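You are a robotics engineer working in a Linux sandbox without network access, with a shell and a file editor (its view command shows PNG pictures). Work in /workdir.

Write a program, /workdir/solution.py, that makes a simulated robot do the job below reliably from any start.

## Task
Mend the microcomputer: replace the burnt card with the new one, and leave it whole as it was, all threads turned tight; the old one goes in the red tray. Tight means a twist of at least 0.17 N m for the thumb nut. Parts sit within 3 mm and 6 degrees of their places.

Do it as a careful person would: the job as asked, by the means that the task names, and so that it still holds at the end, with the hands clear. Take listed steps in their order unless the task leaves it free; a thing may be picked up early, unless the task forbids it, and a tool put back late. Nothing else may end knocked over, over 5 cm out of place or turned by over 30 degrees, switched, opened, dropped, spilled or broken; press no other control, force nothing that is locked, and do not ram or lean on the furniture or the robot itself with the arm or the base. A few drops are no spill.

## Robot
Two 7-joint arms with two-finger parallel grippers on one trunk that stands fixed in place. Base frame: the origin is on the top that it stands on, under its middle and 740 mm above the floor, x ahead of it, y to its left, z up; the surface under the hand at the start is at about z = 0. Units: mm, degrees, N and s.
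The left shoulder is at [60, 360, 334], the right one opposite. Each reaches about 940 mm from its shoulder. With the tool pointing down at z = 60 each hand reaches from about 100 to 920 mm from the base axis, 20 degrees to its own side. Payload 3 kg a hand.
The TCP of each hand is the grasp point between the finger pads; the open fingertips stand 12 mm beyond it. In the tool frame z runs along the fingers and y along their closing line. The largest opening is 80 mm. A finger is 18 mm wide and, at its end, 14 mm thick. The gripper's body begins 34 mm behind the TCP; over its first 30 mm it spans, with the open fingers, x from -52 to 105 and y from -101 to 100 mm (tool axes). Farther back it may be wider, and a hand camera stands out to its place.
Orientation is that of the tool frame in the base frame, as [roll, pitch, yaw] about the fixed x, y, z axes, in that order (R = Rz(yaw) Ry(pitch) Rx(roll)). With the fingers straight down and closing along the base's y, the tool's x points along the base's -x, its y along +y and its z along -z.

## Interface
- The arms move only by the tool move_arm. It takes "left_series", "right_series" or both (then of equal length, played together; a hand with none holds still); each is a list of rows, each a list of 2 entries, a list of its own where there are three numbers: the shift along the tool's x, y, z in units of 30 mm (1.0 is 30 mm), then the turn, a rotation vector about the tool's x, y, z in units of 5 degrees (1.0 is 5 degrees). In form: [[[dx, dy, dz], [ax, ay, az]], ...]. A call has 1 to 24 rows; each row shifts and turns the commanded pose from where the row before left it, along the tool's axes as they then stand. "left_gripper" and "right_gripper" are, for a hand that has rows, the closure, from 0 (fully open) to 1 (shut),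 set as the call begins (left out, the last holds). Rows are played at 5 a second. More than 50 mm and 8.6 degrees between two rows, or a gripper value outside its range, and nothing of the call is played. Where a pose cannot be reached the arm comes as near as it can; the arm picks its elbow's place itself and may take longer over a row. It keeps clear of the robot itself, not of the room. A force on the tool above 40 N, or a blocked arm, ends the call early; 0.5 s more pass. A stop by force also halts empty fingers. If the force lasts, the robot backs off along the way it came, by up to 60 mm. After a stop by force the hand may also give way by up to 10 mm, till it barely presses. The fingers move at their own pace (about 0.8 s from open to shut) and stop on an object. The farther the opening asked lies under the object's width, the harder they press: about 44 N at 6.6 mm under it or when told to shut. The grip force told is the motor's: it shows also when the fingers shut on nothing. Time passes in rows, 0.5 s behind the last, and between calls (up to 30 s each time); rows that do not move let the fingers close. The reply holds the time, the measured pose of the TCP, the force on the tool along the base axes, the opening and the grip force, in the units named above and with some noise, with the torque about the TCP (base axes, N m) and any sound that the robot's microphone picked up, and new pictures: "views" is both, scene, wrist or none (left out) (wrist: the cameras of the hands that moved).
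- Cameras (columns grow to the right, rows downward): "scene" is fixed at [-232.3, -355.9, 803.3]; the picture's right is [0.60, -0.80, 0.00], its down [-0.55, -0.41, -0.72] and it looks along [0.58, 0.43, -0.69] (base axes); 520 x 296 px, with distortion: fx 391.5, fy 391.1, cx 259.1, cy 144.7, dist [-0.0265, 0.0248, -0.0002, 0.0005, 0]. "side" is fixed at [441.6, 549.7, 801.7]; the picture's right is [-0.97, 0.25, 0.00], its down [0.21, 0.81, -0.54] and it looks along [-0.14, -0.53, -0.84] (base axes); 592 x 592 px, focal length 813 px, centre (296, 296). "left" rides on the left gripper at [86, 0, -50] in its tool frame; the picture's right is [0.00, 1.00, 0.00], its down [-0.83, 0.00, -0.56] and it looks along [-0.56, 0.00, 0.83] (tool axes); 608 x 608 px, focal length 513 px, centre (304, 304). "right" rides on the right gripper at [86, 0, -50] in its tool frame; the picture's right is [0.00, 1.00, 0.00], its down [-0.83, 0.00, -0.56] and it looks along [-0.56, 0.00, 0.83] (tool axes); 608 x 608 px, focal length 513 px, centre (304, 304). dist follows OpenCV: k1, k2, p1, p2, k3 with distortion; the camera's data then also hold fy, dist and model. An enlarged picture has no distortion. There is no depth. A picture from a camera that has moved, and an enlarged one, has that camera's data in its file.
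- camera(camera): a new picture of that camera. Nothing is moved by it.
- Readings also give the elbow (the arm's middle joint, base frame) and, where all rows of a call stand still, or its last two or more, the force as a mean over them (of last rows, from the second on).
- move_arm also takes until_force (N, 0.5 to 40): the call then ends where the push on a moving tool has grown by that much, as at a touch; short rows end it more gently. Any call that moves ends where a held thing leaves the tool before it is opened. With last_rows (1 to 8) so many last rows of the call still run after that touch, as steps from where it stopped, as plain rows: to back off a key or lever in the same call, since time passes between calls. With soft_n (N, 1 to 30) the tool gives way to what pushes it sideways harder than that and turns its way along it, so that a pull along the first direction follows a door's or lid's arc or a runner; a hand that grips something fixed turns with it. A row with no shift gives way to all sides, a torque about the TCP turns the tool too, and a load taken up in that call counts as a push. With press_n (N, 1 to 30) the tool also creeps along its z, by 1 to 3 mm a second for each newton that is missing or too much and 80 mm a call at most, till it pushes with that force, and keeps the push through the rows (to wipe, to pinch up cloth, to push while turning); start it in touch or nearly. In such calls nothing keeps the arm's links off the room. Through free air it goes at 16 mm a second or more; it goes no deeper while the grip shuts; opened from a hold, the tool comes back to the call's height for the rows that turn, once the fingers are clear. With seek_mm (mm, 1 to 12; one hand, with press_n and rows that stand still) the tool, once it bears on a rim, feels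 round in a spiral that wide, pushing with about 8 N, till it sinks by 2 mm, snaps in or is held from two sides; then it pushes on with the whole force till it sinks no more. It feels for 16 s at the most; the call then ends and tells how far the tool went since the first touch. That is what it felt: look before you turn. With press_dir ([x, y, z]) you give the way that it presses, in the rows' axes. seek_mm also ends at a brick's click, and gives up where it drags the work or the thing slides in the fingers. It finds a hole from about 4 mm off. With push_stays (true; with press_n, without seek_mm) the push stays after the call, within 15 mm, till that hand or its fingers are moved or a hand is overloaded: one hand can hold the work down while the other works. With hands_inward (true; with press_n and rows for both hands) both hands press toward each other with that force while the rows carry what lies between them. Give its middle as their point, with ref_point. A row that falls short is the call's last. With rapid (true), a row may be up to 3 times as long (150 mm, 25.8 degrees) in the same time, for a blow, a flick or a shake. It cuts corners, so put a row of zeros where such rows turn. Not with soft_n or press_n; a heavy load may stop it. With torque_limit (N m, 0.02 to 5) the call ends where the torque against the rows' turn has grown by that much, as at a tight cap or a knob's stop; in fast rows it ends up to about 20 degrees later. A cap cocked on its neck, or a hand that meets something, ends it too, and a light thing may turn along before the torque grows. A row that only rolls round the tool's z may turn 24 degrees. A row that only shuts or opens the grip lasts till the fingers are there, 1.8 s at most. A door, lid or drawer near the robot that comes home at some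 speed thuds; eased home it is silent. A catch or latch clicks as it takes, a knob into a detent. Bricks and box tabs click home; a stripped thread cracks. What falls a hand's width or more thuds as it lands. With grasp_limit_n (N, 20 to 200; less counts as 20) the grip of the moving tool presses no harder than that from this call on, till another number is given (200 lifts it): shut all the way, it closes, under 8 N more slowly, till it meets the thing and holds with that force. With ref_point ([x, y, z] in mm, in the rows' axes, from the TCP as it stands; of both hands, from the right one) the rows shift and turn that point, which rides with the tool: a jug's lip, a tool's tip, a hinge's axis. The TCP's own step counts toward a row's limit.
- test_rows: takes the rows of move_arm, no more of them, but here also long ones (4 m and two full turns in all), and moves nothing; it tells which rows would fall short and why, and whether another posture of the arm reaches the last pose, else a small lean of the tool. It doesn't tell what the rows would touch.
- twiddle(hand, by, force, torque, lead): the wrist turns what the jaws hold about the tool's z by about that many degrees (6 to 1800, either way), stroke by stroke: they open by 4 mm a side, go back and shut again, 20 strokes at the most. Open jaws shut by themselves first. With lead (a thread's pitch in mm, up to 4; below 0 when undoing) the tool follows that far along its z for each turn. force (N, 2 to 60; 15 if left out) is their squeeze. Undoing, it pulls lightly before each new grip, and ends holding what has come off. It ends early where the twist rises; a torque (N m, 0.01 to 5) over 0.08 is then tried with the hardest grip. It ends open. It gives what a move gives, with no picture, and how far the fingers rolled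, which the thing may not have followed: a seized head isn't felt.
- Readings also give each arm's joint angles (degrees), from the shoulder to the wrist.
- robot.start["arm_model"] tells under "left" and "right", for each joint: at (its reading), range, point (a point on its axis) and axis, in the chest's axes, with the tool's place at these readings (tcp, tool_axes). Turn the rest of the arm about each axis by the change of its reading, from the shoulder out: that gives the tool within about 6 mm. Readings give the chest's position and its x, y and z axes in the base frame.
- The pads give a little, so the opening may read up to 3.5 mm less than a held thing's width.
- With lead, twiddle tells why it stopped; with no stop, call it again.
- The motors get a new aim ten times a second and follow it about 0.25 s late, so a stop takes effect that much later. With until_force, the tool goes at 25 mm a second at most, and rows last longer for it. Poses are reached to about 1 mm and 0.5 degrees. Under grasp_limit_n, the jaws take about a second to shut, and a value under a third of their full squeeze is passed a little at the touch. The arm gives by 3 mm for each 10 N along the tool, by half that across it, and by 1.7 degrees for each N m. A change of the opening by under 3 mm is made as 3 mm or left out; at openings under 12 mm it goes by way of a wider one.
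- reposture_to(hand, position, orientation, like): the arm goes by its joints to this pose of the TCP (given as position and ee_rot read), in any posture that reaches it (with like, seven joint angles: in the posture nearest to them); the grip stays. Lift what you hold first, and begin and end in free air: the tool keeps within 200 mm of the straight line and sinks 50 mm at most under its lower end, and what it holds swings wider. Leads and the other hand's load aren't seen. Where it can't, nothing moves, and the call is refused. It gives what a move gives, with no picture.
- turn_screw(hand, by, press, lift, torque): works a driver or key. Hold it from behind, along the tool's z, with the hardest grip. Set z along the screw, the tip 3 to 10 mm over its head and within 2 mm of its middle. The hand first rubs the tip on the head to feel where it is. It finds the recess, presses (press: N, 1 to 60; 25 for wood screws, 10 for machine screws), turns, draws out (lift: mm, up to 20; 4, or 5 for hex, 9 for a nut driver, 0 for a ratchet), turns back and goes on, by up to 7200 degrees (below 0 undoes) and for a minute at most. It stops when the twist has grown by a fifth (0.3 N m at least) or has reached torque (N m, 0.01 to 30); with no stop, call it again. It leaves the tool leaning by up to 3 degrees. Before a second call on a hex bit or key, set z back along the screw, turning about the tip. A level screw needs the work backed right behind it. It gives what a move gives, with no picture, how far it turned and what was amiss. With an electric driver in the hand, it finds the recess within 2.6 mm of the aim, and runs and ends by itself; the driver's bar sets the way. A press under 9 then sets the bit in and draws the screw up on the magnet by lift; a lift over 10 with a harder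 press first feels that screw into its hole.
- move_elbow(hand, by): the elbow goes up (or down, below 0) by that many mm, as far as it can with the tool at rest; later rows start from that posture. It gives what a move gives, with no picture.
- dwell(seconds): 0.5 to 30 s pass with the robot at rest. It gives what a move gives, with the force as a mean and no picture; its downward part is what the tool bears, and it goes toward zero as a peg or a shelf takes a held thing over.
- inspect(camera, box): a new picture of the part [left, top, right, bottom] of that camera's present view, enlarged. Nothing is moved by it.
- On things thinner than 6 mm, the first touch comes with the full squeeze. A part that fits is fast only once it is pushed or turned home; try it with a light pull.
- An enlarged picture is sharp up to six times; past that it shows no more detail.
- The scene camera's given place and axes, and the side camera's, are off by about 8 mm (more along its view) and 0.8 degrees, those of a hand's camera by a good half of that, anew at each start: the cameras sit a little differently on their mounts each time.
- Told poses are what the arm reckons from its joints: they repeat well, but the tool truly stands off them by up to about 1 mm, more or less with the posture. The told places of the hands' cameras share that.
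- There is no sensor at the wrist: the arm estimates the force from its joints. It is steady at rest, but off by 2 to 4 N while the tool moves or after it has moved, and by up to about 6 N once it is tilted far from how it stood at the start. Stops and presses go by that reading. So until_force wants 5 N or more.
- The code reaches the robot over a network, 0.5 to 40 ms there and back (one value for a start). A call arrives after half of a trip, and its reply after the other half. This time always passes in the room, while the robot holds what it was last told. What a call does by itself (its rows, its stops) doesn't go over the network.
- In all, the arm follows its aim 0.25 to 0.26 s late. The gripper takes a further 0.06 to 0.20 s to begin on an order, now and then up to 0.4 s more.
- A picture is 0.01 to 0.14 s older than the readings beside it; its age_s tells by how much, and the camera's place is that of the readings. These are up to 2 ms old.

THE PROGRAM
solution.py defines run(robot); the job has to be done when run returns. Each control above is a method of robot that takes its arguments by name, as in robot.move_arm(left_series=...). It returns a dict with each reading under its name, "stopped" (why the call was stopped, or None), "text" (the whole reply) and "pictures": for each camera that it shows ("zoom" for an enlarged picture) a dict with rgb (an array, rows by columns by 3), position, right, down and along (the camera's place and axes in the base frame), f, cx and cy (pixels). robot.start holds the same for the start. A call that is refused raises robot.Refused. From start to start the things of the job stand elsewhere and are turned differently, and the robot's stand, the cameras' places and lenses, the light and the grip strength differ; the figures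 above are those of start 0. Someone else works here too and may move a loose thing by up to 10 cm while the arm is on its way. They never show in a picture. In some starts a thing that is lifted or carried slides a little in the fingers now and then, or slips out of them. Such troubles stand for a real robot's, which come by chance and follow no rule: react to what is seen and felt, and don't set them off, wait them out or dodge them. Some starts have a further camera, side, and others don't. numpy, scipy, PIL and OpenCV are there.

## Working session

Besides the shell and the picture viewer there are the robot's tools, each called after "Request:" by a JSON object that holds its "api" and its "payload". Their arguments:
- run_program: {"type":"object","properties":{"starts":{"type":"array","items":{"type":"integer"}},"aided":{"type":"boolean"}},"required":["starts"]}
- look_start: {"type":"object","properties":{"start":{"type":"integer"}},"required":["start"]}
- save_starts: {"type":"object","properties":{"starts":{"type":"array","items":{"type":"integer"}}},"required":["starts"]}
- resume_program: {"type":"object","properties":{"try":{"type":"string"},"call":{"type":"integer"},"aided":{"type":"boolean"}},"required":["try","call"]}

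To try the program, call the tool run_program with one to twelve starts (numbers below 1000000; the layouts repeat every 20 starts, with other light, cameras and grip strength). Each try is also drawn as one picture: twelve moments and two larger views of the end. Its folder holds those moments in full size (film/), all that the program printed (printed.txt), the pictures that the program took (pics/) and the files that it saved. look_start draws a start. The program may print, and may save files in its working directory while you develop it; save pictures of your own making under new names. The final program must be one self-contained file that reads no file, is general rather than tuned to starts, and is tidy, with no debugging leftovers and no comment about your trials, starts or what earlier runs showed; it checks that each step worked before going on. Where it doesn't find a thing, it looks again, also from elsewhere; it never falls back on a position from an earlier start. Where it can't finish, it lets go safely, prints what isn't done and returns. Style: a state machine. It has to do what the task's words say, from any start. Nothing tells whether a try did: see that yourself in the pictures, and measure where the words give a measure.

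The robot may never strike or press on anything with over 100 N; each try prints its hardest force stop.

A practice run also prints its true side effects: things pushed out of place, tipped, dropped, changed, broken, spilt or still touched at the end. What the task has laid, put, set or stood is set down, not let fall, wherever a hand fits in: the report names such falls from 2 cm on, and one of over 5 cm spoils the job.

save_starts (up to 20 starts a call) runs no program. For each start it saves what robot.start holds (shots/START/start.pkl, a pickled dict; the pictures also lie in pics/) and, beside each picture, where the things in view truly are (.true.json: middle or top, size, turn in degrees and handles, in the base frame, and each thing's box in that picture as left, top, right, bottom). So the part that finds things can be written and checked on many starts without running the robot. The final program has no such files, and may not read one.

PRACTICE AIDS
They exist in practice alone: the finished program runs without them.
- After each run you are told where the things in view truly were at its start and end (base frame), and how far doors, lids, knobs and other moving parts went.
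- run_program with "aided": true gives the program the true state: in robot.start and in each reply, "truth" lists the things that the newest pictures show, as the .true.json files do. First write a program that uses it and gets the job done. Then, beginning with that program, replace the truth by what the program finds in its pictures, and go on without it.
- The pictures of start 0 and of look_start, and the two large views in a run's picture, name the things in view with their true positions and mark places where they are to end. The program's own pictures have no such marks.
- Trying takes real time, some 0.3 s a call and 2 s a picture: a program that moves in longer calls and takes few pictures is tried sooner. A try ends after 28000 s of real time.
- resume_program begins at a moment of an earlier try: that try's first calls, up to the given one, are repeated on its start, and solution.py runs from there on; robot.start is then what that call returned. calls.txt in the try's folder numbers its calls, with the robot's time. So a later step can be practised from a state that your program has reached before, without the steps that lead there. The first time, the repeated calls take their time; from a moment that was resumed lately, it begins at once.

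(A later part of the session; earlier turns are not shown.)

```bash
cd /workdir/dev; cat things.py room.py
```

```text
def blobs(view, colour, size):
    """The middles of the picture's best patches of a colour and about this size (mm)."""
    span, image = view.span(size), view.colours[colour] * view.clear
    level = cv2.GaussianBlur(cv2.blur(image, (span, span)) - cv2.blur(image, (3 * span, 3 * span)), (0, 0), span / 8)
    found = []
    while len(found) < 40 and level.max() > 0.12:
        row, column = np.unravel_index(level.argmax(), level.shape)
        found.append((column, row))
        cv2.circle(level, (int(column), int(row)), span, 0, -1)
    return np.array(found, float).reshape(-1, 2)


class Patch:
    """Points of a thing that have a colour. Given a normal, they show only from that side."""

    def __init__(self, colour, points, normal=None, grazing=0.15):
        self.colour, self.points, self.normal, self.grazing = colour, np.array(points, float), normal, grazing

    def shown(self, view, poses):
        """Where the points are at each pose, and how well they face the camera."""
        spots = carry_each(poses, self.points)
        if self.normal is None:
            return spots, 1.0
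        sight = view.eye - spots[:, 0]
        facing = np.sum(sight * (poses[:, :3, :3] @ self.normal), 1) / np.linalg.norm(sight, axis=1)
        return spots, ramp(facing, self.grazing, self.grazing + 0.25)[:, None]


class Halo(Patch):
    """A ring about a point of a thing that always faces the camera."""

    def __init__(self, colour, middle, radius):
        super().__init__(colour, [middle])
        self.ring = arc((0, 0, 0), radius, count=20).points

    def shown(self, view, poses):
        return carry_each(poses, self.points) + self.ring @ view.T[:3, :3].T, 1.0


def painted(views, poses, paint):
    """How well the pictures' colours agree with a list of patches at each of several poses, from 0 to 1."""
    total, weight = 0.3 * np.log(0.3), 0.3
    for view in views:
        for patch in paint:
            spots, facing = patch.shown(view, poses)
            uv = view.project(spots)
            seen = view.sees(uv) * facing
            agreement = np.sum(view.sample(view.colours[patch.colour], uv) * seen, 1) / (seen.sum(1) + 1e-6)
            total, weight = total + seen.mean(1) * np.log(agreement + 0.02), weight + seen.mean(1)
    return np.exp(total / weight)


def orientations(leans, yaws, rolls=(0,)):
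    return np.array([turn('z', yaw) @ turn('x', lean) @ turn('y', roll) for lean in leans for yaw in yaws for roll in rolls])


class Thing:
    """A part of the job. `T` is its pose, or None while it is lost; `last` is the pose it was last known in.

    For finding it, a kind of thing gives its `paint` and `solids`, the `centre` and `size` of its first patch,
    the `heights` at which that may be, and the `turns` it may lie in. For holding it, it gives the `handle` point
    and how far beyond the TCP that should be (`depth`); the fingers close along its x axis. It comes free within
    `lift` mm and `pull` N, lies on the bench at the tilts `rests`, and is fitted with the hand's tilt within `leans`.
    """
    slack, axes, halo, level, leans, contrast = (3, 3, 2, 3, 3, 3), [1, 2], [], 3, (-15, 20), 1.0

    def __init__(self, name):
        self.name, self.T, self.last, self.twin = name, None, None, None

    def lose(self, last=None):
        self.T, self.last = None, self.last if last is None else last

    @property
    def middle(self):
        return carry(self.last, self.centre)

    @property
    def bottom(self):
        return carry(self.last, self.cloud)[:, 2].min()

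    def guesses(self, views, near=None, heights=None):
        """Rough poses with their scores, best first: a few at each patch of its colour."""
        colour, found = self.paint[0].colour, []
        seeds = blobs(views[0], colour, self.size)
        if near is not None:
            seeds = seeds[np.linalg.norm(views[0].on_plane(seeds, near[2]) - near, axis=1) < 75][:4]
        core = [Patch(colour, self.centre + self.size * block(*[(-0.3, 0.3)] * 3, 0.3))] + self.halo
        turns = np.array([pose(-R @ self.centre, R) for R in self.turns])
        for uv in seeds[:8]:
            middles = np.array([pose(views[0].on_plane(uv, z) + shift) for z in heights or self.heights
                                for shift in self.size * block((-0.2, 0.2), (-0.2, 0.2), (0, 0), 0.1)])
            middles = middles[np.argsort(-painted(views, middles @ pose(-self.centre), core))[:30]]
            likely = turns[np.argsort(-self.likeness(views, middles[0] @ turns))[:200]]
            poses = (middles[:, None] @ likely).reshape(-1, 4, 4)
            scores = self.likeness(views, poses)
            for _ in range(1 if near is None else 3):
                best = poses[scores.argmax()]
                found.append(self.polish(views, best))
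                scores[np.sum(poses[:, :3, self.axes] * best[:3, self.axes], 1).min(1) > 0.9] = 0
        return sorted(found, key=first, reverse=True)

    def candidates(self, views, near=None):
        """Rough poses from two pictures, best first."""
        guesses = [guess for pair in (views, views[::-1]) if pair for guess in self.guesses(pair, near)]
        return sorted(((score, T) for score, T in guesses if score > 0.35 and not self.is_twin(T)), key=first, reverse=True)

    def identify(self, views, near):
        """How sure it is, from about 1 on, that the thing lies near a point, and its pose there."""
        def judged(score, T, reaches):
            merit, T = self.refit(views, T, reaches)
            return (merit + score / 2 + 0.04 * self.kept_turn(T)) * (not self.is_twin(T)), T, score

        fits = sorted((judged(*guess, (18, 10, 6, 3, 2)) for guess in self.candidates(views, near)[:10]), key=first)
        jolts = nudge(np.random.default_rng(0).normal(size=(8, 6)) * self.slack * (0.4, 0.4, 0.4, 1.5, 1.5, 1.5))
        fits += [judged(score, T @ jolt, (8, 5, 3, 2)) for _, T, score in fits[-4:] for jolt in jolts]
        return max(fits, key=first, default=(0, None))[:2]

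    def likeness(self, views, poses):
        """How well the colours agree with each pose; a pose below the bench counts for little."""
        return painted(views, poses, self.paint) * ramp((poses[:, 2, :3] @ self.cloud.T).min(1) + poses[:, 2, 3], -16, -5)

    def polish(self, views, T):
        """The score and the pose near T that the colours bear out best."""
        trials = np.random.default_rng(0).normal(size=(150, 6)) * self.slack * (1, 1, 1, 3, 3, 3)
        about = pose(self.centre)
        for scale in (1.0, 0.7, 0.5, 0.3):
            scores = self.likeness(views, T @ about @ nudge(scale * trials) @ inv(about))
            T = T @ about @ nudge(scale * trials[np.argsort(-scores)[:8]].mean(0)) @ inv(about)
        return self.likeness(views, T[None])[0], T

    def model_at(self, T):
        return Model(self.solids)

    def refit(self, views, T, reaches=(12, 6, 3, 2)):
        """A better pose near T, and how well edges and colours bear it out, from 0 to 1."""
        T, share = fit(views, self.model_at(T), T, self.slack, reaches)
        len(views) > 1 or note('    refit', self.name, show(T), 'share %.2f' % share, self.paint and painted(views, T[None], self.paint).round(2))  #dev
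        return share / self.contrast * min(1, painted(views, T[None], self.paint)[0] / 0.6 if self.paint else 1), T

    def measure(self, view):
        return self.refit([view], self.T)

    def is_twin(self, T):
        """True if a pose is that of the other thing of its kind."""
        if self.twin is None or self.twin.last is None:
            return False
        return np.linalg.norm(carry(T - self.twin.last, [self.handle, self.cloud.mean(0)]), axis=1).min() < 0.6 * self.width

    def kept_turn(self, T):
        """1 if a pose is turned like the last one, down to -1 for the opposite."""
        return np.sum(T[:3, self.axes] * self.last[:3, self.axes], 0).min()

    def fit_in_hand(self, view, tool, hold):
        """Seeks it round its supposed place between the fingers. Returns the share of edges found and the hold."""
        about = pose(carry(hold, self.handle))
        slides = np.insert(block((-6, 6), (-6, 9), (-48, 48), 3), [1, 2, 3], 0, axis=1)
        slides = slides[np.argsort(np.linalg.norm(slides * (1, 1, 1, 1, 0.5, 1), axis=1))]
        starts = tool @ about @ nudge(slides) @ inv(about) @ hold
        best = (0.0, starts[0])
        for T in self.likely_starts(view, starts):
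            T, share = fit([view], self.model_in_hand, T, (1, 3, 3, 5, 1.5, 1.5), (12, 6, 3, 2))
            note('    in hand', show(inv(tool) @ T), 'share %.2f' % share)  #dev
            best = max(best, (share, T), key=first)
            if best[0] > self.sure:
                break
        return best[0], inv(tool) @ best[1]

    def likely_starts(self, view, starts):
        return starts[:24]

    def grip(self, T, R):
        """The tool pose with the orientation R that takes it at the pose T, the fingertips clear of what it lies on."""
        tool = pose(carry(T, self.handle), R) @ pose((0, 0, -self.depth))
        tips = carry(tool, finger_cloud(self.opening))[:, 2].min()
        return raised(tool, max(0, carry(T, self.cloud)[:, 2].min() + 1.2 - tips))

    def squared(self, hold):
        """A hold as the closed fingers make it: centred, and with its x axis on their line."""
        if abs(hold[1, 2]) > 0.6:
            return hold
        x, z = np.array([0, np.copysign(1, hold[1, 0]), 0]), hold[:3, 2] * (1, 0, 1)
        z = z / np.linalg.norm(z)
        return pose(carry(hold, self.handle) * (1, 0, 1), np.column_stack([x, np.cross(z, x), z])) @ pose(-self.handle)


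class Tray(Thing):
    FLOOR = 4.0
    rim = np.vstack([block((x, x), (-57, 57), (26, 26)) for x in (-57, 57)]
                    + [block((-57, 57), (y, y), (26, 26)) for y in (-57, 57)])
    cloud = np.vstack([rim, block((-50, 50), (-50, 50), (0, 0), 25)])
    solids = [box((-57.5, 57.5), (-57.5, 57.5), (0, 26), 2)]
    paint = [Patch('red', block((-53, 53), (-53, 53), (24, 24), 13)), Patch('not red', rim * (1.13, 1.13, 1))]
    centre, size, heights, turns = np.array([0, 0, 24]), 90, [24], orientations([0], range(-45, 45, 5))
    slack, contrast = (4, 4, 0, 0, 0, 3), 0.65


class Card(Thing):
    """Its frame lies in the middle of the tab's top, with the chips toward -y. It is held by the tab's ends."""
    cloud = np.vstack([block((-35, 35), (0, 0), (-70, -12)), block((-18, 18), (-4.5, 4.5), (-16, 0), 18)])
    solids = [box((-18, 18), (-4.5, 4.5), (-16, 0), 1), box((-35, 35), (-0.8, 0.8), (-62, -12)),
              box((-17.5, 27.5), (-0.8, 0.8), (-70, -61))]
    chips = np.array([(x, 0, z) for x in (-21, -7, 7, 21) for z in (-30, -35, -49)], float)
    board = np.vstack([block((x, x), (0, 0), (-57, -15), 7) for x in (-32, 32)] + [chips])
    paint = [Patch('yellow', block((-16, 16), (-2.5, 2.5), (-14, -2), 5)), Patch('board', board),
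             Patch('not green', chips - (0, 3, 0), (0, -1, 0)), Patch('green', chips, (0, 1, 0))]
    centre, size, heights = np.array([0, 0, -8]), 14, range(4, 150, 3)
    turns = np.vstack([orientations((0, 15, -15, 88, -88), range(0, 360, 10)),
                       orientations((0, 15, -15), range(0, 360, 15), (-70, -45, -30, -15, 15, 30, 45, 70)),
                       orientations((30, -30, 50, -50, 70, -70), range(0, 360, 20), range(-90, 91, 30))])
    handle, depth, width, opening, squeeze, lift, pull = np.array([0, 0, -8]), 10.4, 35.5, 52, 60, 45, 11
    rests, model_in_hand, sure = (90, -90), Model(solids), 0.84

    def model_at(self, T):
        """Standing, it is in its stand or in the cage, and only its top shows."""
        return self.top if tilt_of(T) < 25 else Model(self.solids)

    def top(self, eye):
        edges = Model(self.solids)(eye)
        return edges.where(edges.points[:, 2] > -27)

    def likely_starts(self, view, starts):
        return [starts[0], *starts[np.argsort(-painted([view], starts, self.paint))[:8]], *starts[1:12]]

    def grips(self, T):
        """The fingers may lean any way about the tab's length or stand to one side, and end just short of the board."""
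        found = []
        for side, yaw, lean in product((0, 3.5, -3.5, 7, -7), (90, -90), range(-120, 121, 5)):
            tool = self.grip(T @ pose((0, side, 0)), (T @ hand_pose(0, 0, 0, yaw, lean))[:3, :3])
            finger = carry(inv(T) @ tool, block((-9, 9), (0, 0), (-8, FINGERTIP), 1))
            level = finger[np.abs(finger[:, 1]) < 2, 2]
            if len(level) > 20 and tilt_of(tool) > 123 and side * T[2, 1] > -2:
                found.append(pose(T[:3, 2] * (-10.9 - level.min())) @ tool)
        return found


class BurntCard(Card):
    paint = [Patch('yellow', block((-16, -8), (-2.5, 2.5), (-14, -2), 4)), Patch('board', Card.board),
             Patch('not green', Card.chips - (0, 3, 0), (0, -1, 0))]
    centre, size, leans, pull = np.array([-12, 0, -8]), 11, (-180, 180), 20


class Nut(Thing):
    """Its frame lies in the middle of its top. `side` tells its stud; `height` is how far above its seat it is on it."""
    LENGTH = 17.0
    cloud = np.vstack([arc((0, 0, z), radius, count=16).points for radius, z in ((12, 0), (12, -10), (6.5, -LENGTH))])
    solids = [round_body(((11.7, 0), (12.6, -0.9), (12.6, -9.4), (11.7, -10.3))), round_body(((6.5, -9.5), (6.5, -LENGTH)))]
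    hole = arc((0, 0, 0), 3.5, count=20, hole=True)
    halo = [Halo('not dark', (0, 0, -5), 19)]
    paint = [Patch('dark', np.vstack([arc((0, 0, z), 10.5, count=12).points for z in (-1.5, -8.5)])), *halo,
             Patch('dark', arc((0, 0, 0), 5, count=6).points, (0, 0, 1)),
             Patch('yellow', arc((0, 0, -15.5), 4, count=8).points, (0, 0, -1), -0.3)]
    centre, size, heights = np.array([0, 0, -5]), 18, range(5, 141, 3)
    turns = np.vstack([orientations((0, 180), [0]), orientations((25, 49, 70, 90, 120, 150), range(0, 360, 15))])
    slack, axes, level = (3, 3, 2, 4, 4, 0), [2], 12
    handle, depth, width, opening, squeeze, lift, pull = centre, 6.0, 23.5, 36, 30, 10, 6
    rests, model_in_hand, sure = (0,), Model(solids, [hole]), 0.88

    def __init__(self, name, side):
        super().__init__(name)
        self.side, self.height = side, 0.0

    def lose(self, last=None):
        super().lose(last)
        self.height = None

    def likeness(self, views, poses):
        """Its colours tell little of its tilt; in doubt, it is upright."""
        return super().likeness(views, poses) * (0.95 + 0.05 * ramp(poses[:, 2, 2], 0.9, 1))

    def model_at(self, T):
        return Model(self.solids if tilt_of(T) > 25 else self.solids[:1], [self.hole])

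    def grips(self, T):
        """Any way round; for a nut that lies, also squarely across its axis."""
        yaws, tilts = list(range(0, 360, 15)), [0, -25, 25, 40, 50]
        if 10 < tilt_of(T) < 170:
            yaws += [np.degrees(np.arctan2(T[1, 2], T[0, 2])) + half for half in (0, 180)]
            tilts += [min(tilt_of(T), 50)]
        return [self.grip(T, hand_pose(0, 0, 0, yaw, tilt)[:3, :3]) for yaw in yaws for tilt in tilts]


class Lid(Thing):
    """Its frame lies in the middle of its top face, y through the holes. It is held across its handle."""
    cloud = np.vstack([block((-45, 45), (-82, 82), (-2, -2)), block((-7, 7), (-20, 20), (23, 23))])
    solids = [box((-45, 45), (-82, 82), (-2, 0))]
    paint, centre, heights = None, np.zeros(3), (2, 12, LID_TOP, LID_TOP + 9)
    handle, depth, width, opening, squeeze, lift, pull = np.array([0, 0, 10]), 5.0, 13.5, 34, 40, 16, 9
    rests, model_in_hand, sure = (0,), staticmethod(lid_model), 0.93

    def guesses(self, views, near=None, heights=None):
        """Of the two turns that look alike, the one nearer to its last turn counts."""
        middle, half = (views[0].on_plane(views[0].centre, 50), 200) if near is None else (near, 70)
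        yaws = np.arange(-90, 90, 3) + (0 if self.last is None else yaw_of(self.last))
        return spot_lid(views[0], middle, half, self.heights if heights is None else heights, yaws)

    def measure(self, view):
        """The vent slots repeat, so the whole pattern is sought too."""
        starts = [self.T] + [T for _, T in self.guesses([view], self.T[:3, 3], [self.T[2, 3]])]
        return max((self.refit([view], T) for T in starts), key=first)

    def model_at(self, T):
        return lid_model

    def grips(self, T):
        return [self.grip(T, (T @ hand_pose(0, 0, 0, yaw))[:3, :3]) for yaw in (90, -90)]


class Cage(Lid):
    """It has the frame of its closed lid. While it is open, it is seen by the tops of the cards in it."""
    SLOTS, TAB_TOP = (42, 14, -14, -42), -4.4
    cloud = np.vstack([block((-54, 54), (-82, 82), (-LID_TOP, -LID_TOP)), block((-54, 54), (-82, 82), (-75, -75)),
                       block((-44, 44), (-78, 78), (-3, -3)), [(0, STUD_Y, 12), (0, -STUD_Y, 12)]])
    tabs = [Patch('red', block((-16, 16), (40, 44), (-18, -6), 5)), Patch('blue', block((-16, 16), (-16, -12), (-18, -6), 5))]
    centre, size, turns, slack = np.array([0, 42, -12]), 14, orientations([0], range(0, 360, 4)), (3, 3, 0, 0, 0, 2)
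    closed, filled = True, SLOTS

    @property
    def paint(self):
        return None if self.closed else self.tabs

    @property
    def pillars(self):
        """Its floor, end walls, studs, rails, guides and cards."""
        found = [(0, 0, 54, 82, -85)]
        for s in (-1, 1):
            found += [(0, s * STUD_Y, 43, 7, -3), (0, s * STUD_Y, 3, 3, 12), (s * 40, 0, 2, 65, -35)]
            found += [(s * 36.5, y, 3.5, 5, -25) for y in self.SLOTS]
        return found + [(0, y, *size) for y in self.filled for size in ((18, 4.5, self.TAB_TOP), (35, 1, self.TAB_TOP - 12))]

    def slot(self, y):
        """The pose of a card that is home in a slot."""
        return self.T @ pose((0, y, self.TAB_TOP))

    def model_at(self, T):
        return lid_model if self.closed else self.card_tops

    def card_tops(self, eye):
        tops = [Solid(solid.corners + (0, y, self.TAB_TOP)) for y in self.filled for solid in Card.solids[:2]]
        edges = Model(tops, screens=[box((-43, 43), (y - 7, y + 7), (-80, -3)) for y in (-STUD_Y, STUD_Y)])(eye)
        return edges.where(edges.points[:, 2] > -24)

    def guesses(self, views, near=None, heights=None):
        if self.closed:
            return Lid.guesses(self, views, near, [LID_TOP])
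        return Thing.guesses(self, views, near, [LID_TOP + self.centre[2]])


class Room:
    """Heights of what stands on the bench, on a grid; what was not seen to be bare top counts as tall."""
    CELL, CORNER, SHAPE = 4.0, np.array([-60.0, -620.0]), (190, 350)
    UNKNOWN, WALL = 130.0, 400.0

    def __init__(self, views, shoulders):
        self.xy = self.CORNER + self.CELL * np.stack(np.indices(self.SHAPE), -1)
        pixels = [view.project(np.dstack([self.xy, np.zeros(self.SHAPE)])) for view in views]
        seen = np.array([view.sees(uv) for view, uv in zip(views, pixels)])
        warm, green = np.moveaxis([view.sample(view.hues, uv) for view, uv in zip(views, pixels)], -1, 0)
        plain = seen & (np.abs(green - np.median(green[seen])) < 0.3)
        mat, wood = np.percentile(warm[plain], (6, 80))
        bare = plain & ((np.abs(warm - mat) < 0.16) | (np.abs(warm - wood - 0.14) < 0.33))
        blocked = cv2.morphologyEx((~bare.any(0)).astype(np.uint8), cv2.MORPH_OPEN, np.ones((3, 3)))
        self.fixed = np.where(seen.any(0), self.UNKNOWN * blocked, self.WALL)
        self.add_leaflet(blocked * seen.any(0), 1 - blocked)
        robot = [((0, 0), 90, 110), ((-20, 0), 50, self.WALL)] + [(shoulder, 104, self.WALL) for shoulder in shoulders]
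        for centre, radius, height in robot:
            self.fixed[np.linalg.norm(self.xy - centre, axis=-1) < radius] = height
        self.things, self.grown = {}, {}

    def add_leaflet(self, blocked, bare):
        """Finds the leaning board of the leaflet, the one tall thing near the work, as a wedge."""
        steps = self.CELL * np.arange(-70, 71)
        grid = np.stack(np.meshgrid(steps, steps, indexing='ij'), -1)
        evidence = cv2.copyMakeBorder(np.float32(blocked) - bare, 70, 70, 70, 70, cv2.BORDER_CONSTANT)
        best, foot = 0.6, None
        for yaw in range(-40, 41, 2):
            depth, along = np.moveaxis(grid @ turn('z', yaw)[:2, :2], -1, 0)
            board = (depth >= 0) & (depth < 60) & (np.abs(along) < 210)
            around = (depth > -30) & (depth < 60) & (np.abs(along) < 240)
            score = cv2.matchTemplate(evidence, np.float32(2 * board) - around, cv2.TM_CCORR) / around.sum()
            cell = np.unravel_index(score.argmax(), score.shape)
            if score[cell] > best:
                best, foot = score[cell], upright(*self.xy[cell], 0, yaw)
        note('leaflet', round(best, 2), show(foot))  #dev
        if foot is not None:
            depth, along = np.moveaxis((self.xy - foot[:2, 3]) @ foot[:2, :2], -1, 0)
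            wedge = (depth > -12) & (np.abs(along) < 215)
            self.fixed[wedge] = np.where(depth > 200, self.WALL, np.clip(2 * depth + 15, 0, 270))[wedge]

    def cells(self, points):
        cells = np.round((points[..., :2] - self.CORNER) / self.CELL).astype(int)
        return tuple(np.moveaxis(np.clip(cells, 0, np.subtract(self.SHAPE, 1)), -1, 0))

    def spread(self, heights, margin):
        size = 2 * round(margin / self.CELL) + 1
        return cv2.dilate(heights, cv2.getStructuringElement(cv2.MORPH_ELLIPSE, (size, size)))

    def place(self, name, points):
        """Notes where a known thing stands now. The first time, it takes the place of its blot in the map."""
        heights = np.zeros(self.SHAPE)
        np.maximum.at(heights, self.cells(points), np.maximum(points[:, 2], 2))
        if name not in self.things:
            outline = cv2.convexHull(np.int32(np.column_stack(self.cells(points)[::-1])))
            blot = self.spread(cv2.fillConvexPoly(np.zeros(self.SHAPE, np.uint8), outline, 1), 24)
            self.fixed[(blot > 0) & (self.fixed == self.UNKNOWN)] = 0
        self.things[name], self.grown = heights, {}

    def remove(self, name):
        self.things[name], self.grown = np.zeros(self.SHAPE), {}

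    def gap(self, points, margin=10):
        """How far each set of points (..., n, 3) stays above what stands within `margin` of it."""
        if margin not in self.grown:
            self.grown[margin] = self.spread(np.max([self.fixed, *self.things.values()], 0), margin)
        return np.min(points[..., 2] - self.grown[margin][self.cells(points)], -1)

    def height(self, points, margin):
        """The height of the tallest thing within `margin` of each set of points, seen from above."""
        return -self.gap(points * (1, 1, 0), margin)

    def crowding(self, tools, opening):
        """A cost for each tool pose: 0 where the hand is well clear of everything, 50 or more where it may touch."""
        body, fingers = carry_each(tools, HAND_BODY), carry_each(tools, finger_cloud(opening))
        return sum(cost * (self.gap(body, margin) < 4) + cost / 2 * (self.gap(fingers, margin) < 0.5)
                   for margin, cost in ((4, 100), (12, 10), (20, 3)))

    def safe_heights(self, tools, cloud):
        """For each tool pose, the height at which a cloud (tool frame) is well clear of what is below it."""
        points = carry_each(tools, cloud) - tools[:, None, 2:3, 3] * UP
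        return np.minimum(np.maximum(15 - self.gap(points), 30 - points[..., 2].min(1)), 350)

    def free_spot(self, uses, footprint, opening):
        """The best shift and turn along the bench for a thing's footprint and the (arm, tool pose) pairs that go with it."""
        places = np.dstack([self.xy, np.zeros(self.SHAPE)])[::4, ::4].reshape(-1, 1, 3)
        frames = nudge([(*place, 0, 0, yaw) for place in places[self.height(places, 30) < 1, 0] for yaw in range(0, 360, 15)])
        arm, tools = uses[0][0], frames @ uses[0][1]
        costs = (np.linalg.norm((tools - arm.T)[:, :2, 3], axis=1) + 0.6 * np.abs(arm.heading(tools) - arm.heading(arm.T))
                 + 8 * sum(user.strain(frames @ T) for user, T in uses) + 100 * (self.height(frames[:, None, :3, 3], 120) > 200))
        order = np.argsort(costs)[:np.isfinite(costs).sum()]
        for some in np.array_split(order, len(order) // 4000 + 1):
            under = carry_each(frames[some], footprint)
            crowding = sum(self.crowding(frames[some] @ T, opening) for _, T in uses)
            crowding = crowding + sum(cost * (self.height(under, margin) > 1) for margin, cost in ((16, 100), (28, 8), (44, 4)))
            best = np.argsort(costs[some] + 12 * crowding)
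            for frame in frames[some][best[crowding[best] < 30][:40]]:
                if all(user.reaches(frame @ T) for user, T in uses):
                    return frame
        return None
```

```bash
cd /workdir/dev; cat vis.py lidvis.py
```

```text
from collections import Counter
from contextlib import suppress
from functools import cached_property
from itertools import product

import cv2
import numpy as np
from scipy.ndimage import maximum_filter1d
from scipy.optimize import least_squares
from scipy.spatial import ConvexHull
from scipy.spatial.transform import Rotation as Rot

UP = np.array([0.0, 0.0, 1.0])


def first(pair):
    return pair[0]


def pose(p=(0, 0, 0), R=None):
    T = np.eye(4)
    T[:3, 3] = p
    if R is not None:
        T[:3, :3] = R
    return T


def turn(axis, degrees):
    return Rot.from_euler(axis, degrees, degrees=True).as_matrix()


def upright(x, y, z, yaw=0.0):
    return pose((x, y, z), turn('z', yaw))


def nudge(v):
    """Pose from three shifts (mm) and a rotation vector (degrees); several poses from rows of them."""
    v = np.asarray(v, float)
    T = np.tile(np.eye(4), v.shape[:-1] + (1, 1))
    T[..., :3, 3], T[..., :3, :3] = v[..., :3], Rot.from_rotvec(np.radians(v[..., 3:])).as_matrix()
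    return T


def inv(T):
    return pose(-T[:3, :3].T @ T[:3, 3], T[:3, :3].T)


def carry(T, points):
    return np.asarray(points, float) @ T[:3, :3].T + T[:3, 3]


def yaw_of(T):
    return np.degrees(np.arctan2(T[1, 0], T[0, 0]))


def tilt_of(T):
    return np.degrees(np.arccos(np.clip(T[2, 2], -1, 1)))


def angle_between(A, B):
    return np.degrees(np.arccos(np.clip((np.trace(A[:3, :3].T @ B[:3, :3]) - 1) / 2, -1, 1)))


def distance(A, B):
    return np.linalg.norm((A - B)[:3, 3])


def wrap(angle, period=360.0):
    return (angle + period / 2) % period - period / 2


def raised(T, by):
    return pose((0, 0, by)) @ T


def drawn_back(T, by):
    """A tool pose moved back along its fingers."""
    return T @ pose((0, 0, -by))


def carry_each(poses, points):
    """The points as each of several poses puts them: (poses, points, 3)."""
    poses = np.asarray(poses)
    return points @ poses[:, :3, :3].transpose(0, 2, 1) + poses[:, None, :3, 3]


def block(xs, ys, zs, step=10.0):
    """Points that fill a box given by three (low, high) pairs."""
    axes = [np.linspace(low, high, int(np.ceil((high - low) / step)) + 1) for low, high in (xs, ys, zs)]
    return np.stack(np.meshgrid(*axes, indexing='ij'), -1).reshape(-1, 3)


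def ramp(values, zero, one):
    return np.clip((values - zero) / (one - zero), 0, 1)


class View:
    """A hand camera's picture.

    `mount` corrects the camera's told pose; `screens` are the solids, with their poses,
    that the hand itself puts in front of the camera.
    """

    def __init__(self, picture, mount, screens):
        self.rgb, self.screens = np.asarray(picture['rgb'], np.float32), screens
        self.f = picture['f']
        self.centre = np.array([picture['cx'], picture['cy']]) - 0.5
        axes = np.column_stack([picture['right'], picture['down'], picture['along']])
        self.told = pose(picture['position'], Rot.from_matrix(axes).as_matrix())
        self.T = self.told if mount is None else self.told @ mount
        self.smooth = cv2.GaussianBlur(self.rgb, (0, 0), 0.6)

    @property
    def eye(self):
        return self.T[:3, 3]

    def pixels(self, local):
        return self.f * local[..., :2] / np.maximum(local[..., 2:], 1e-3) + self.centre

    def project(self, points):
        return self.pixels(carry(inv(self.T), points))

    def shows(self, uv, margin=0):
        h, w = self.rgb.shape[:2]
        return np.all((uv >= margin) & (uv <= np.array([w, h]) - 1 - margin), axis=-1)

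    def unhidden(self, points):
        return ~np.any([solid.hides(carry(inv(T), points), carry(inv(T), self.eye)) for solid, T in self.screens], 0)

    @cached_property
    def clear(self):
        """1 at the pixels that no screen covers, else 0."""
        mask = np.ones(self.rgb.shape[:2], np.float32)
        for solid, T in self.screens:
            cv2.fillConvexPoly(mask, cv2.convexHull(np.int32(self.project(carry(T, solid.corners)))), 0)
        return cv2.erode(mask, np.ones((5, 5), np.uint8))

    def sees(self, uv):
        return self.shows(uv, 2) & (self.sample(self.clear, uv) > 0.5)

    @cached_property
    def hues(self):
        """Red against blue and green against both, as logarithms: these hardly change in shadow."""
        r, g, b = np.moveaxis(np.log(cv2.GaussianBlur(self.rgb, (0, 0), 1.0) + 2), -1, 0)
        return np.dstack([r - b, 2 * g - r - b])

    @cached_property
    def colours(self):
        """How well each pixel answers to some named colours, from 0 to 1."""
        warm, green = np.moveaxis(self.hues, -1, 0)
        grey = cv2.GaussianBlur(self.rgb.mean(2), (0, 0), 1.0) + 5
        around = cv2.morphologyEx(grey, cv2.MORPH_CLOSE, np.ones((self.span(45),) * 2, np.uint8))
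        red, dark = ramp(green, -0.3, -0.55) * ramp(warm, 0.6, 0.9), ramp(grey / around, 0.8, 0.55)
        board = ramp(green, 0.25, 0.5) * ramp(warm, 0.45, 0.2)
        return {'yellow': ramp(green, 0.28, 0.5) * ramp(warm, 0.45, 0.7), 'red': red, 'not red': 1 - red,
                'green': board, 'not green': 1 - board, 'blue': ramp(warm, -0.45, -0.8),
                'board': np.maximum(board, 0.7 * ramp(grey, 50, 35)),
                'dark': dark * ramp(np.abs(green), 0.5, 0.25), 'not dark': 1 - dark}

    def span(self, size):
        """About how many pixels a length on the bench covers."""
        return int(np.clip(size * self.f / self.eye[2], 3, 300)) | 1

    def on_plane(self, uv, z):
        uv = np.asarray(uv, float)
        rays = np.concatenate([(uv - self.centre) / self.f, np.ones(uv.shape[:-1] + (1,))], -1)
        rays = rays @ self.T[:3, :3].T
        return self.eye + rays * ((z - self.eye[2]) / rays[..., 2:])

    def sample(self, image, uv):
        uv = uv.astype(np.float32)
        return cv2.remap(image, uv[..., 0], uv[..., 1], cv2.INTER_LINEAR, borderMode=cv2.BORDER_REPLICATE)

    def plan(self, image, middle, z, half, cell):
        """The image laid on the level plane z (rows along x, columns along y)."""
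        steps = np.arange(-half, half + cell / 2, cell)
        x, y = np.meshgrid(middle[0] + steps, middle[1] + steps, indexing='ij')
        points = np.stack([x, y, np.full_like(x, z)], -1)
        uv = self.project(points)
        return self.sample(image, uv), self.shows(uv), points


class Edges:
    """Points on a thing's edges, with their directions.

    `side` points across each edge, out of the face that it bounds; `sign` is +1 where
    that face is brighter than what lies beyond, -1 where darker and 0 where unknown.
    """

    def __init__(self, points, side, along, sign=0):
        self.points = np.asarray(points, float).reshape(-1, 3)
        self.side = np.broadcast_to(np.asarray(side, float), self.points.shape)
        self.along = np.broadcast_to(np.asarray(along, float), self.points.shape)
        self.sign = np.broadcast_to(sign, len(self.points))

    def __add__(self, other):
        return Edges(*(np.concatenate([getattr(self, k), getattr(other, k)])
                       for k in ('points', 'side', 'along', 'sign')))

    def where(self, keep):
        return Edges(self.points[keep], self.side[keep], self.along[keep], self.sign[keep])

    def facing_away(self, eye):
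        """Keeps the edges whose side wall is hidden from the eye."""
        return self.where(np.sum((eye - self.points) * self.side, 1) < 0)


def line(a, b, side, sign=0, step=2.0):
    a, b = np.array(a, float), np.array(b, float)
    length = np.linalg.norm(b - a)
    count = max(1, round(length / step))
    return Edges(a + np.outer((np.arange(count) + 0.5) / count, b - a), side, (b - a) / length, sign)


def arc(centre, radius, start=0, end=360, count=36, sign=0, hole=False):
    a = np.radians(start + (end - start) * (np.arange(count) + 0.5) / count)
    out = np.column_stack([np.cos(a), np.sin(a), 0 * a])
    return Edges(np.asarray(centre) + radius * out, -out if hole else out, np.cross(UP, out), sign)


def joined(parts):
    parts = list(parts)
    return sum(parts[1:], parts[0])


class Solid:
    """A convex body."""

    def __init__(self, corners, sign=0):
        self.corners = np.asarray(corners, float)
        hull = ConvexHull(self.corners)
        self.planes = hull.equations
        lines, faces = [], []
        for (i, k), j in np.ndenumerate(hull.neighbors):
            m, n = self.planes[[i, j], :3]
            if i < j and m @ n < 0.9999:
                lines.append(line(*self.corners[np.delete(hull.simplices[i], k)], m + n, sign))
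                faces += [(i, j)] * len(lines[-1].points)
        self.edges, self.faces = joined(lines), np.array(faces)

    def outline(self, eye):
        front = (self.planes @ np.r_[eye, 1] > 0)[self.faces]
        return self.edges.where(front[:, 0] != front[:, 1])

    def hides(self, points, eye):
        """True where the body lies between a point and the eye."""
        start = points @ self.planes[:, :3].T + self.planes[:, 3] + 0.1
        end = self.planes @ np.r_[eye, 1] + 0.1
        share = start / np.where(start == end, 1e-9, start - end)
        enter = np.where(start > 0, np.where(end > 0, np.inf, share), 0).max(-1)
        return enter < np.where((start <= 0) & (end > 0), share, 1).min(-1)


def box(xs, ys, zs, bevel=0.0):
    """A box from three (low, high) pairs, with bevelled edges."""
    corners = np.array([(x, y, z) for x in xs for y in ys for z in zs], float)
    inward = np.sign(corners.mean(0) - corners) * bevel
    return Solid(np.vstack([corners + inward * (1 - axis) for axis in np.eye(3)]) if bevel else corners)


def round_body(rings, sign=0, middle=(0, 0), count=32):
    """A body of revolution from (radius, height) pairs."""
    return Solid(np.vstack([arc((*middle, z), radius, count=count).points for radius, z in rings]), sign)


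class Model:
    """A thing as a camera sees it: the outlines of its solids and the marks on them."""

    def __init__(self, solids, marks=(), screens=()):
        self.solids, self.marks, self.screens = solids, list(marks), list(screens)

    def __call__(self, eye):
        edges = joined([solid.outline(eye) for solid in self.solids] + self.marks)
        hidden = np.any([solid.hides(edges.points, eye) for solid in self.solids + self.screens], 0)
        return edges.where(~hidden)


FINGER = Solid([(x * s, y, z) for s in (-1, 1) for x, y, z in
                ((10.5, -1.5, 13.2), (10.5, 15, 13.2), (10.5, -1.5, -10), (13, 14, -36), (13, 45, -36))])


def match_edges(view, edges, T, reach):
    """Seeks each edge point across its line, up to `reach` pixels from where T puts it."""
    to_camera = inv(view.T) @ T
    uv = view.pixels(carry(to_camera, edges.points))
    along = view.pixels(carry(to_camera, edges.points + 0.1 * edges.along)) - uv
    along /= np.linalg.norm(along, axis=1, keepdims=True) + 1e-12
    normal = along[:, ::-1] * [1, -1]
    outward = view.pixels(carry(to_camera, edges.points + 0.1 * edges.side)) - uv
    normal *= np.where(np.sum(outward * normal, 1) < 0, -1, 1)[:, None]
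    offsets = np.arange(-reach - 1.5, reach + 1.6, 0.5)
    across = uv[:, None] + offsets[None, :, None] * normal[:, None]
    profile = np.mean([view.sample(view.smooth, across + k * along[:, None]) for k in (-1.5, 0, 1.5)], 0)
    fall = (profile[:, :-4] - profile[:, 4:]) / (profile.mean(1, keepdims=True) + 20)
    offsets = offsets[2:-2]
    strength = np.where(edges.sign[:, None] == 0, np.sqrt(np.mean(fall ** 2, 2)),
                        edges.sign[:, None] * fall.mean(2))
    inner = strength[:, 1:-1]
    peak = (inner >= strength[:, :-2]) & (inner > strength[:, 2:]) & (inner > 0.035)
    merit = np.where(peak, np.sqrt(np.abs(inner)) * np.exp(-0.7 * (offsets[1:-1] / reach) ** 2), 0)
    rows, best = np.arange(len(uv)), merit.argmax(1) + 1
    a, b, c = (strength[rows, best + k] for k in (-1, 0, 1))
    shift = offsets[best] + 0.25 * (a - c) / np.minimum(a - 2 * b + c, -1e-6)
    shown = view.shows(uv, 4) & view.unhidden(carry(T, edges.points))
    found = shown & (merit.max(1) > 0)
    return edges.points[found], (uv + shift[:, None] * normal)[found], normal[found], shown.sum()


def misfit(view, match, to_camera):
    points, uv, normal, _ = match
    return np.sum((view.pixels(carry(to_camera, points)) - uv) * normal, 1)


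def fit(views, model, T, slack, reaches=(8, 5, 3, 2)):
    """Moves the pose T till model(eye) lies on the pictures' edges.

    `slack` holds the expected errors of T along and about its own axes (0: fixed).
    Returns the pose and the share of edge points that agree with it.
    """
    slack = np.array(slack, float)
    free = slack > 0

    def posed(x):
        v = np.zeros(6)
        v[free] = x * slack[free]
        return T @ nudge(v)

    x, share = np.zeros(free.sum()), 0.0
    for reach in reaches:
        now = posed(x)
        matches = [match_edges(v, model(carry(inv(now), v.eye)), now, reach) for v in views]
        if sum(len(m[0]) for m in matches) < 12:
            return T, 0.0

        def errors(x):
            return np.concatenate([misfit(v, m, inv(v.T) @ posed(x)) for v, m in zip(views, matches)])

        scale = max(0.4, reach / 4)
        x = least_squares(lambda x: np.r_[softened(errors(x), scale), x], x, max_nfev=15).x
        share = np.sum(np.abs(errors(x)) < 1.0) / sum(m[3] for m in matches)
    return posed(x), share


def softened(errors, scale):
    """Residuals whose squares grow only logarithmically, so that stray edges count little."""
    return np.sign(errors) * np.sqrt(np.log1p((errors / scale) ** 2))


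LID_TOP = 105.0
SEEMING_HEIGHTS = LID_TOP + np.arange(-20, 21, 4)
STUD_Y = 72.0
SLOTS = [(side * 27.0, 9.0 * k) for side in (-1, 1) for k in range(-6, 7)]
LID_EDGES = joined(
    [line((x - 9, y + s * 2.09, 0), (x + 9, y + s * 2.09, 0), (0, -s, 0), 0, 4.5) for x, y in SLOTS for s in (-1, 1)]
    + [arc((x + s * 8.75, y, 0), 2, 45 - 90 * s, 135 - 90 * s, 2, 0, True) for x, y in SLOTS for s in (-1, 1)]
    + [line((s * 45, -76, 0), (s * 45, 76, 0), (s, 0, 0), 0, 3) for s in (-1, 1)]
    + [line((-39, s * 82, 0), (39, s * 82, 0), (0, s, 0), 0, 2) for s in (-1, 1)])
LID_SCREENS = [box((-8, 8), (-21, 21), (0, 24))] + [box((-13, 13), (y - 13, y + 13), (0, 18)) for y in (-STUD_Y, STUD_Y)]


def lid_model(eye):
    """The lid's edges; its frame lies in the middle of its top face, y through the holes."""
    edges = LID_EDGES.facing_away(eye)
    return edges.where(~np.any([screen.hides(edges.points, eye) for screen in LID_SCREENS], 0))


def slot_stencil(yaw, cell):
    steps = np.arange(-76, 76 + cell / 2, cell)
    grid = np.stack(np.meshgrid(steps, steps, indexing='ij'), -1) @ turn('z', yaw)[:2, :2]
    x, y = np.abs(grid[..., 0]), grid[..., 1]
    off = np.hypot(np.maximum(np.abs(x - 27) - 9, 0), y - 9 * np.clip(np.round(y / 9), -6, 6))
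    inside = (x > 11) & (x < 43) & (np.abs(y) < 64)
    stencil = np.clip(off - 2, -0.7, 0.7)
    return ((stencil - stencil[inside].mean()) * inside).astype(np.float32), inside.astype(np.float32)


def spot_lid(view, middle, half, heights, yaws):
    """Finds the lid's vent slots by correlation. Returns scores and rough poses: the best, and one slot to either side."""
    cell, best = 1.0, (0.0, None)
    shades = np.uint8(90 * np.log(view.smooth / 20 + 1))
    stencils = [(yaw, *slot_stencil(yaw, cell)) for yaw in yaws]
    for z in heights:
        flat, shown, points = view.plan(shades, middle, z, half + 76, cell)
        flat = -np.minimum(np.abs(np.float32(flat) - cv2.medianBlur(flat, 27)).max(2) / 90, 0.5)
        flat = (flat - cv2.blur(flat, (31, 31))) * shown
        for yaw, stencil, inside in stencils:
            energy = cv2.matchTemplate(flat * flat, inside, cv2.TM_CCORR) + 0.002 * inside.sum()
            score = cv2.matchTemplate(flat, stencil, cv2.TM_CCORR) / np.sqrt(energy) / np.linalg.norm(stencil)
            i, j = np.unravel_index(score.argmax(), score.shape)
            if score[i, j] > best[0]:
                best = (float(score[i, j]), pose(points[i + 76, j + 76], turn('z', yaw)))
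    return [(best[0] + 0.2, best[1] @ pose((0, y, 0))) for y in (0, -9, 9) if best[0] > 0.3]


def calibrate(views, lid):
    """Finds a hand camera's true mount from views of the closed lid, and the lid's pose; None if they do not agree."""
    matches = []
    for view in views:
        guesses = spot_lid(view, lid[:2, 3], 32, SEEMING_HEIGHTS, yaw_of(lid) + np.arange(-3, 4, 1.5))
        T, share = max((fit([view], lid_model, T, (3, 3, 3, 1, 1, 1), (6, 4, 3, 2, 2)) for _, T in guesses),
                       key=lambda pair: pair[1], default=(None, 0))
        note('    view', show(T), round(share, 2))  #dev
        if share < 0.5:
            return None
        matches.append(match_edges(view, lid_model(carry(inv(T), view.eye)), T, 2))

    def errors(x):
        mount, T = nudge(x[:6]), upright(x[6], x[7], LID_TOP, x[8])
        return np.concatenate([misfit(v, m, inv(v.told @ mount) @ T) for v, m in zip(views, matches)])

    x = np.r_[np.zeros(6), lid[:2, 3], yaw_of(lid)]
    prior = np.array([5, 5, 8, 0.5, 0.5, 0.5])
    x = least_squares(lambda x: np.r_[errors(x) / 2, x[:6] / prior], x).x
    note('    calibration', x, np.median(np.abs(errors(x))))  #dev
    if np.median(np.abs(errors(x))) > 0.6 or np.linalg.norm(x[3:6]) > 2.5:
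        return None
    return nudge(x[:6]), upright(x[6], x[7], LID_TOP, x[8])
```

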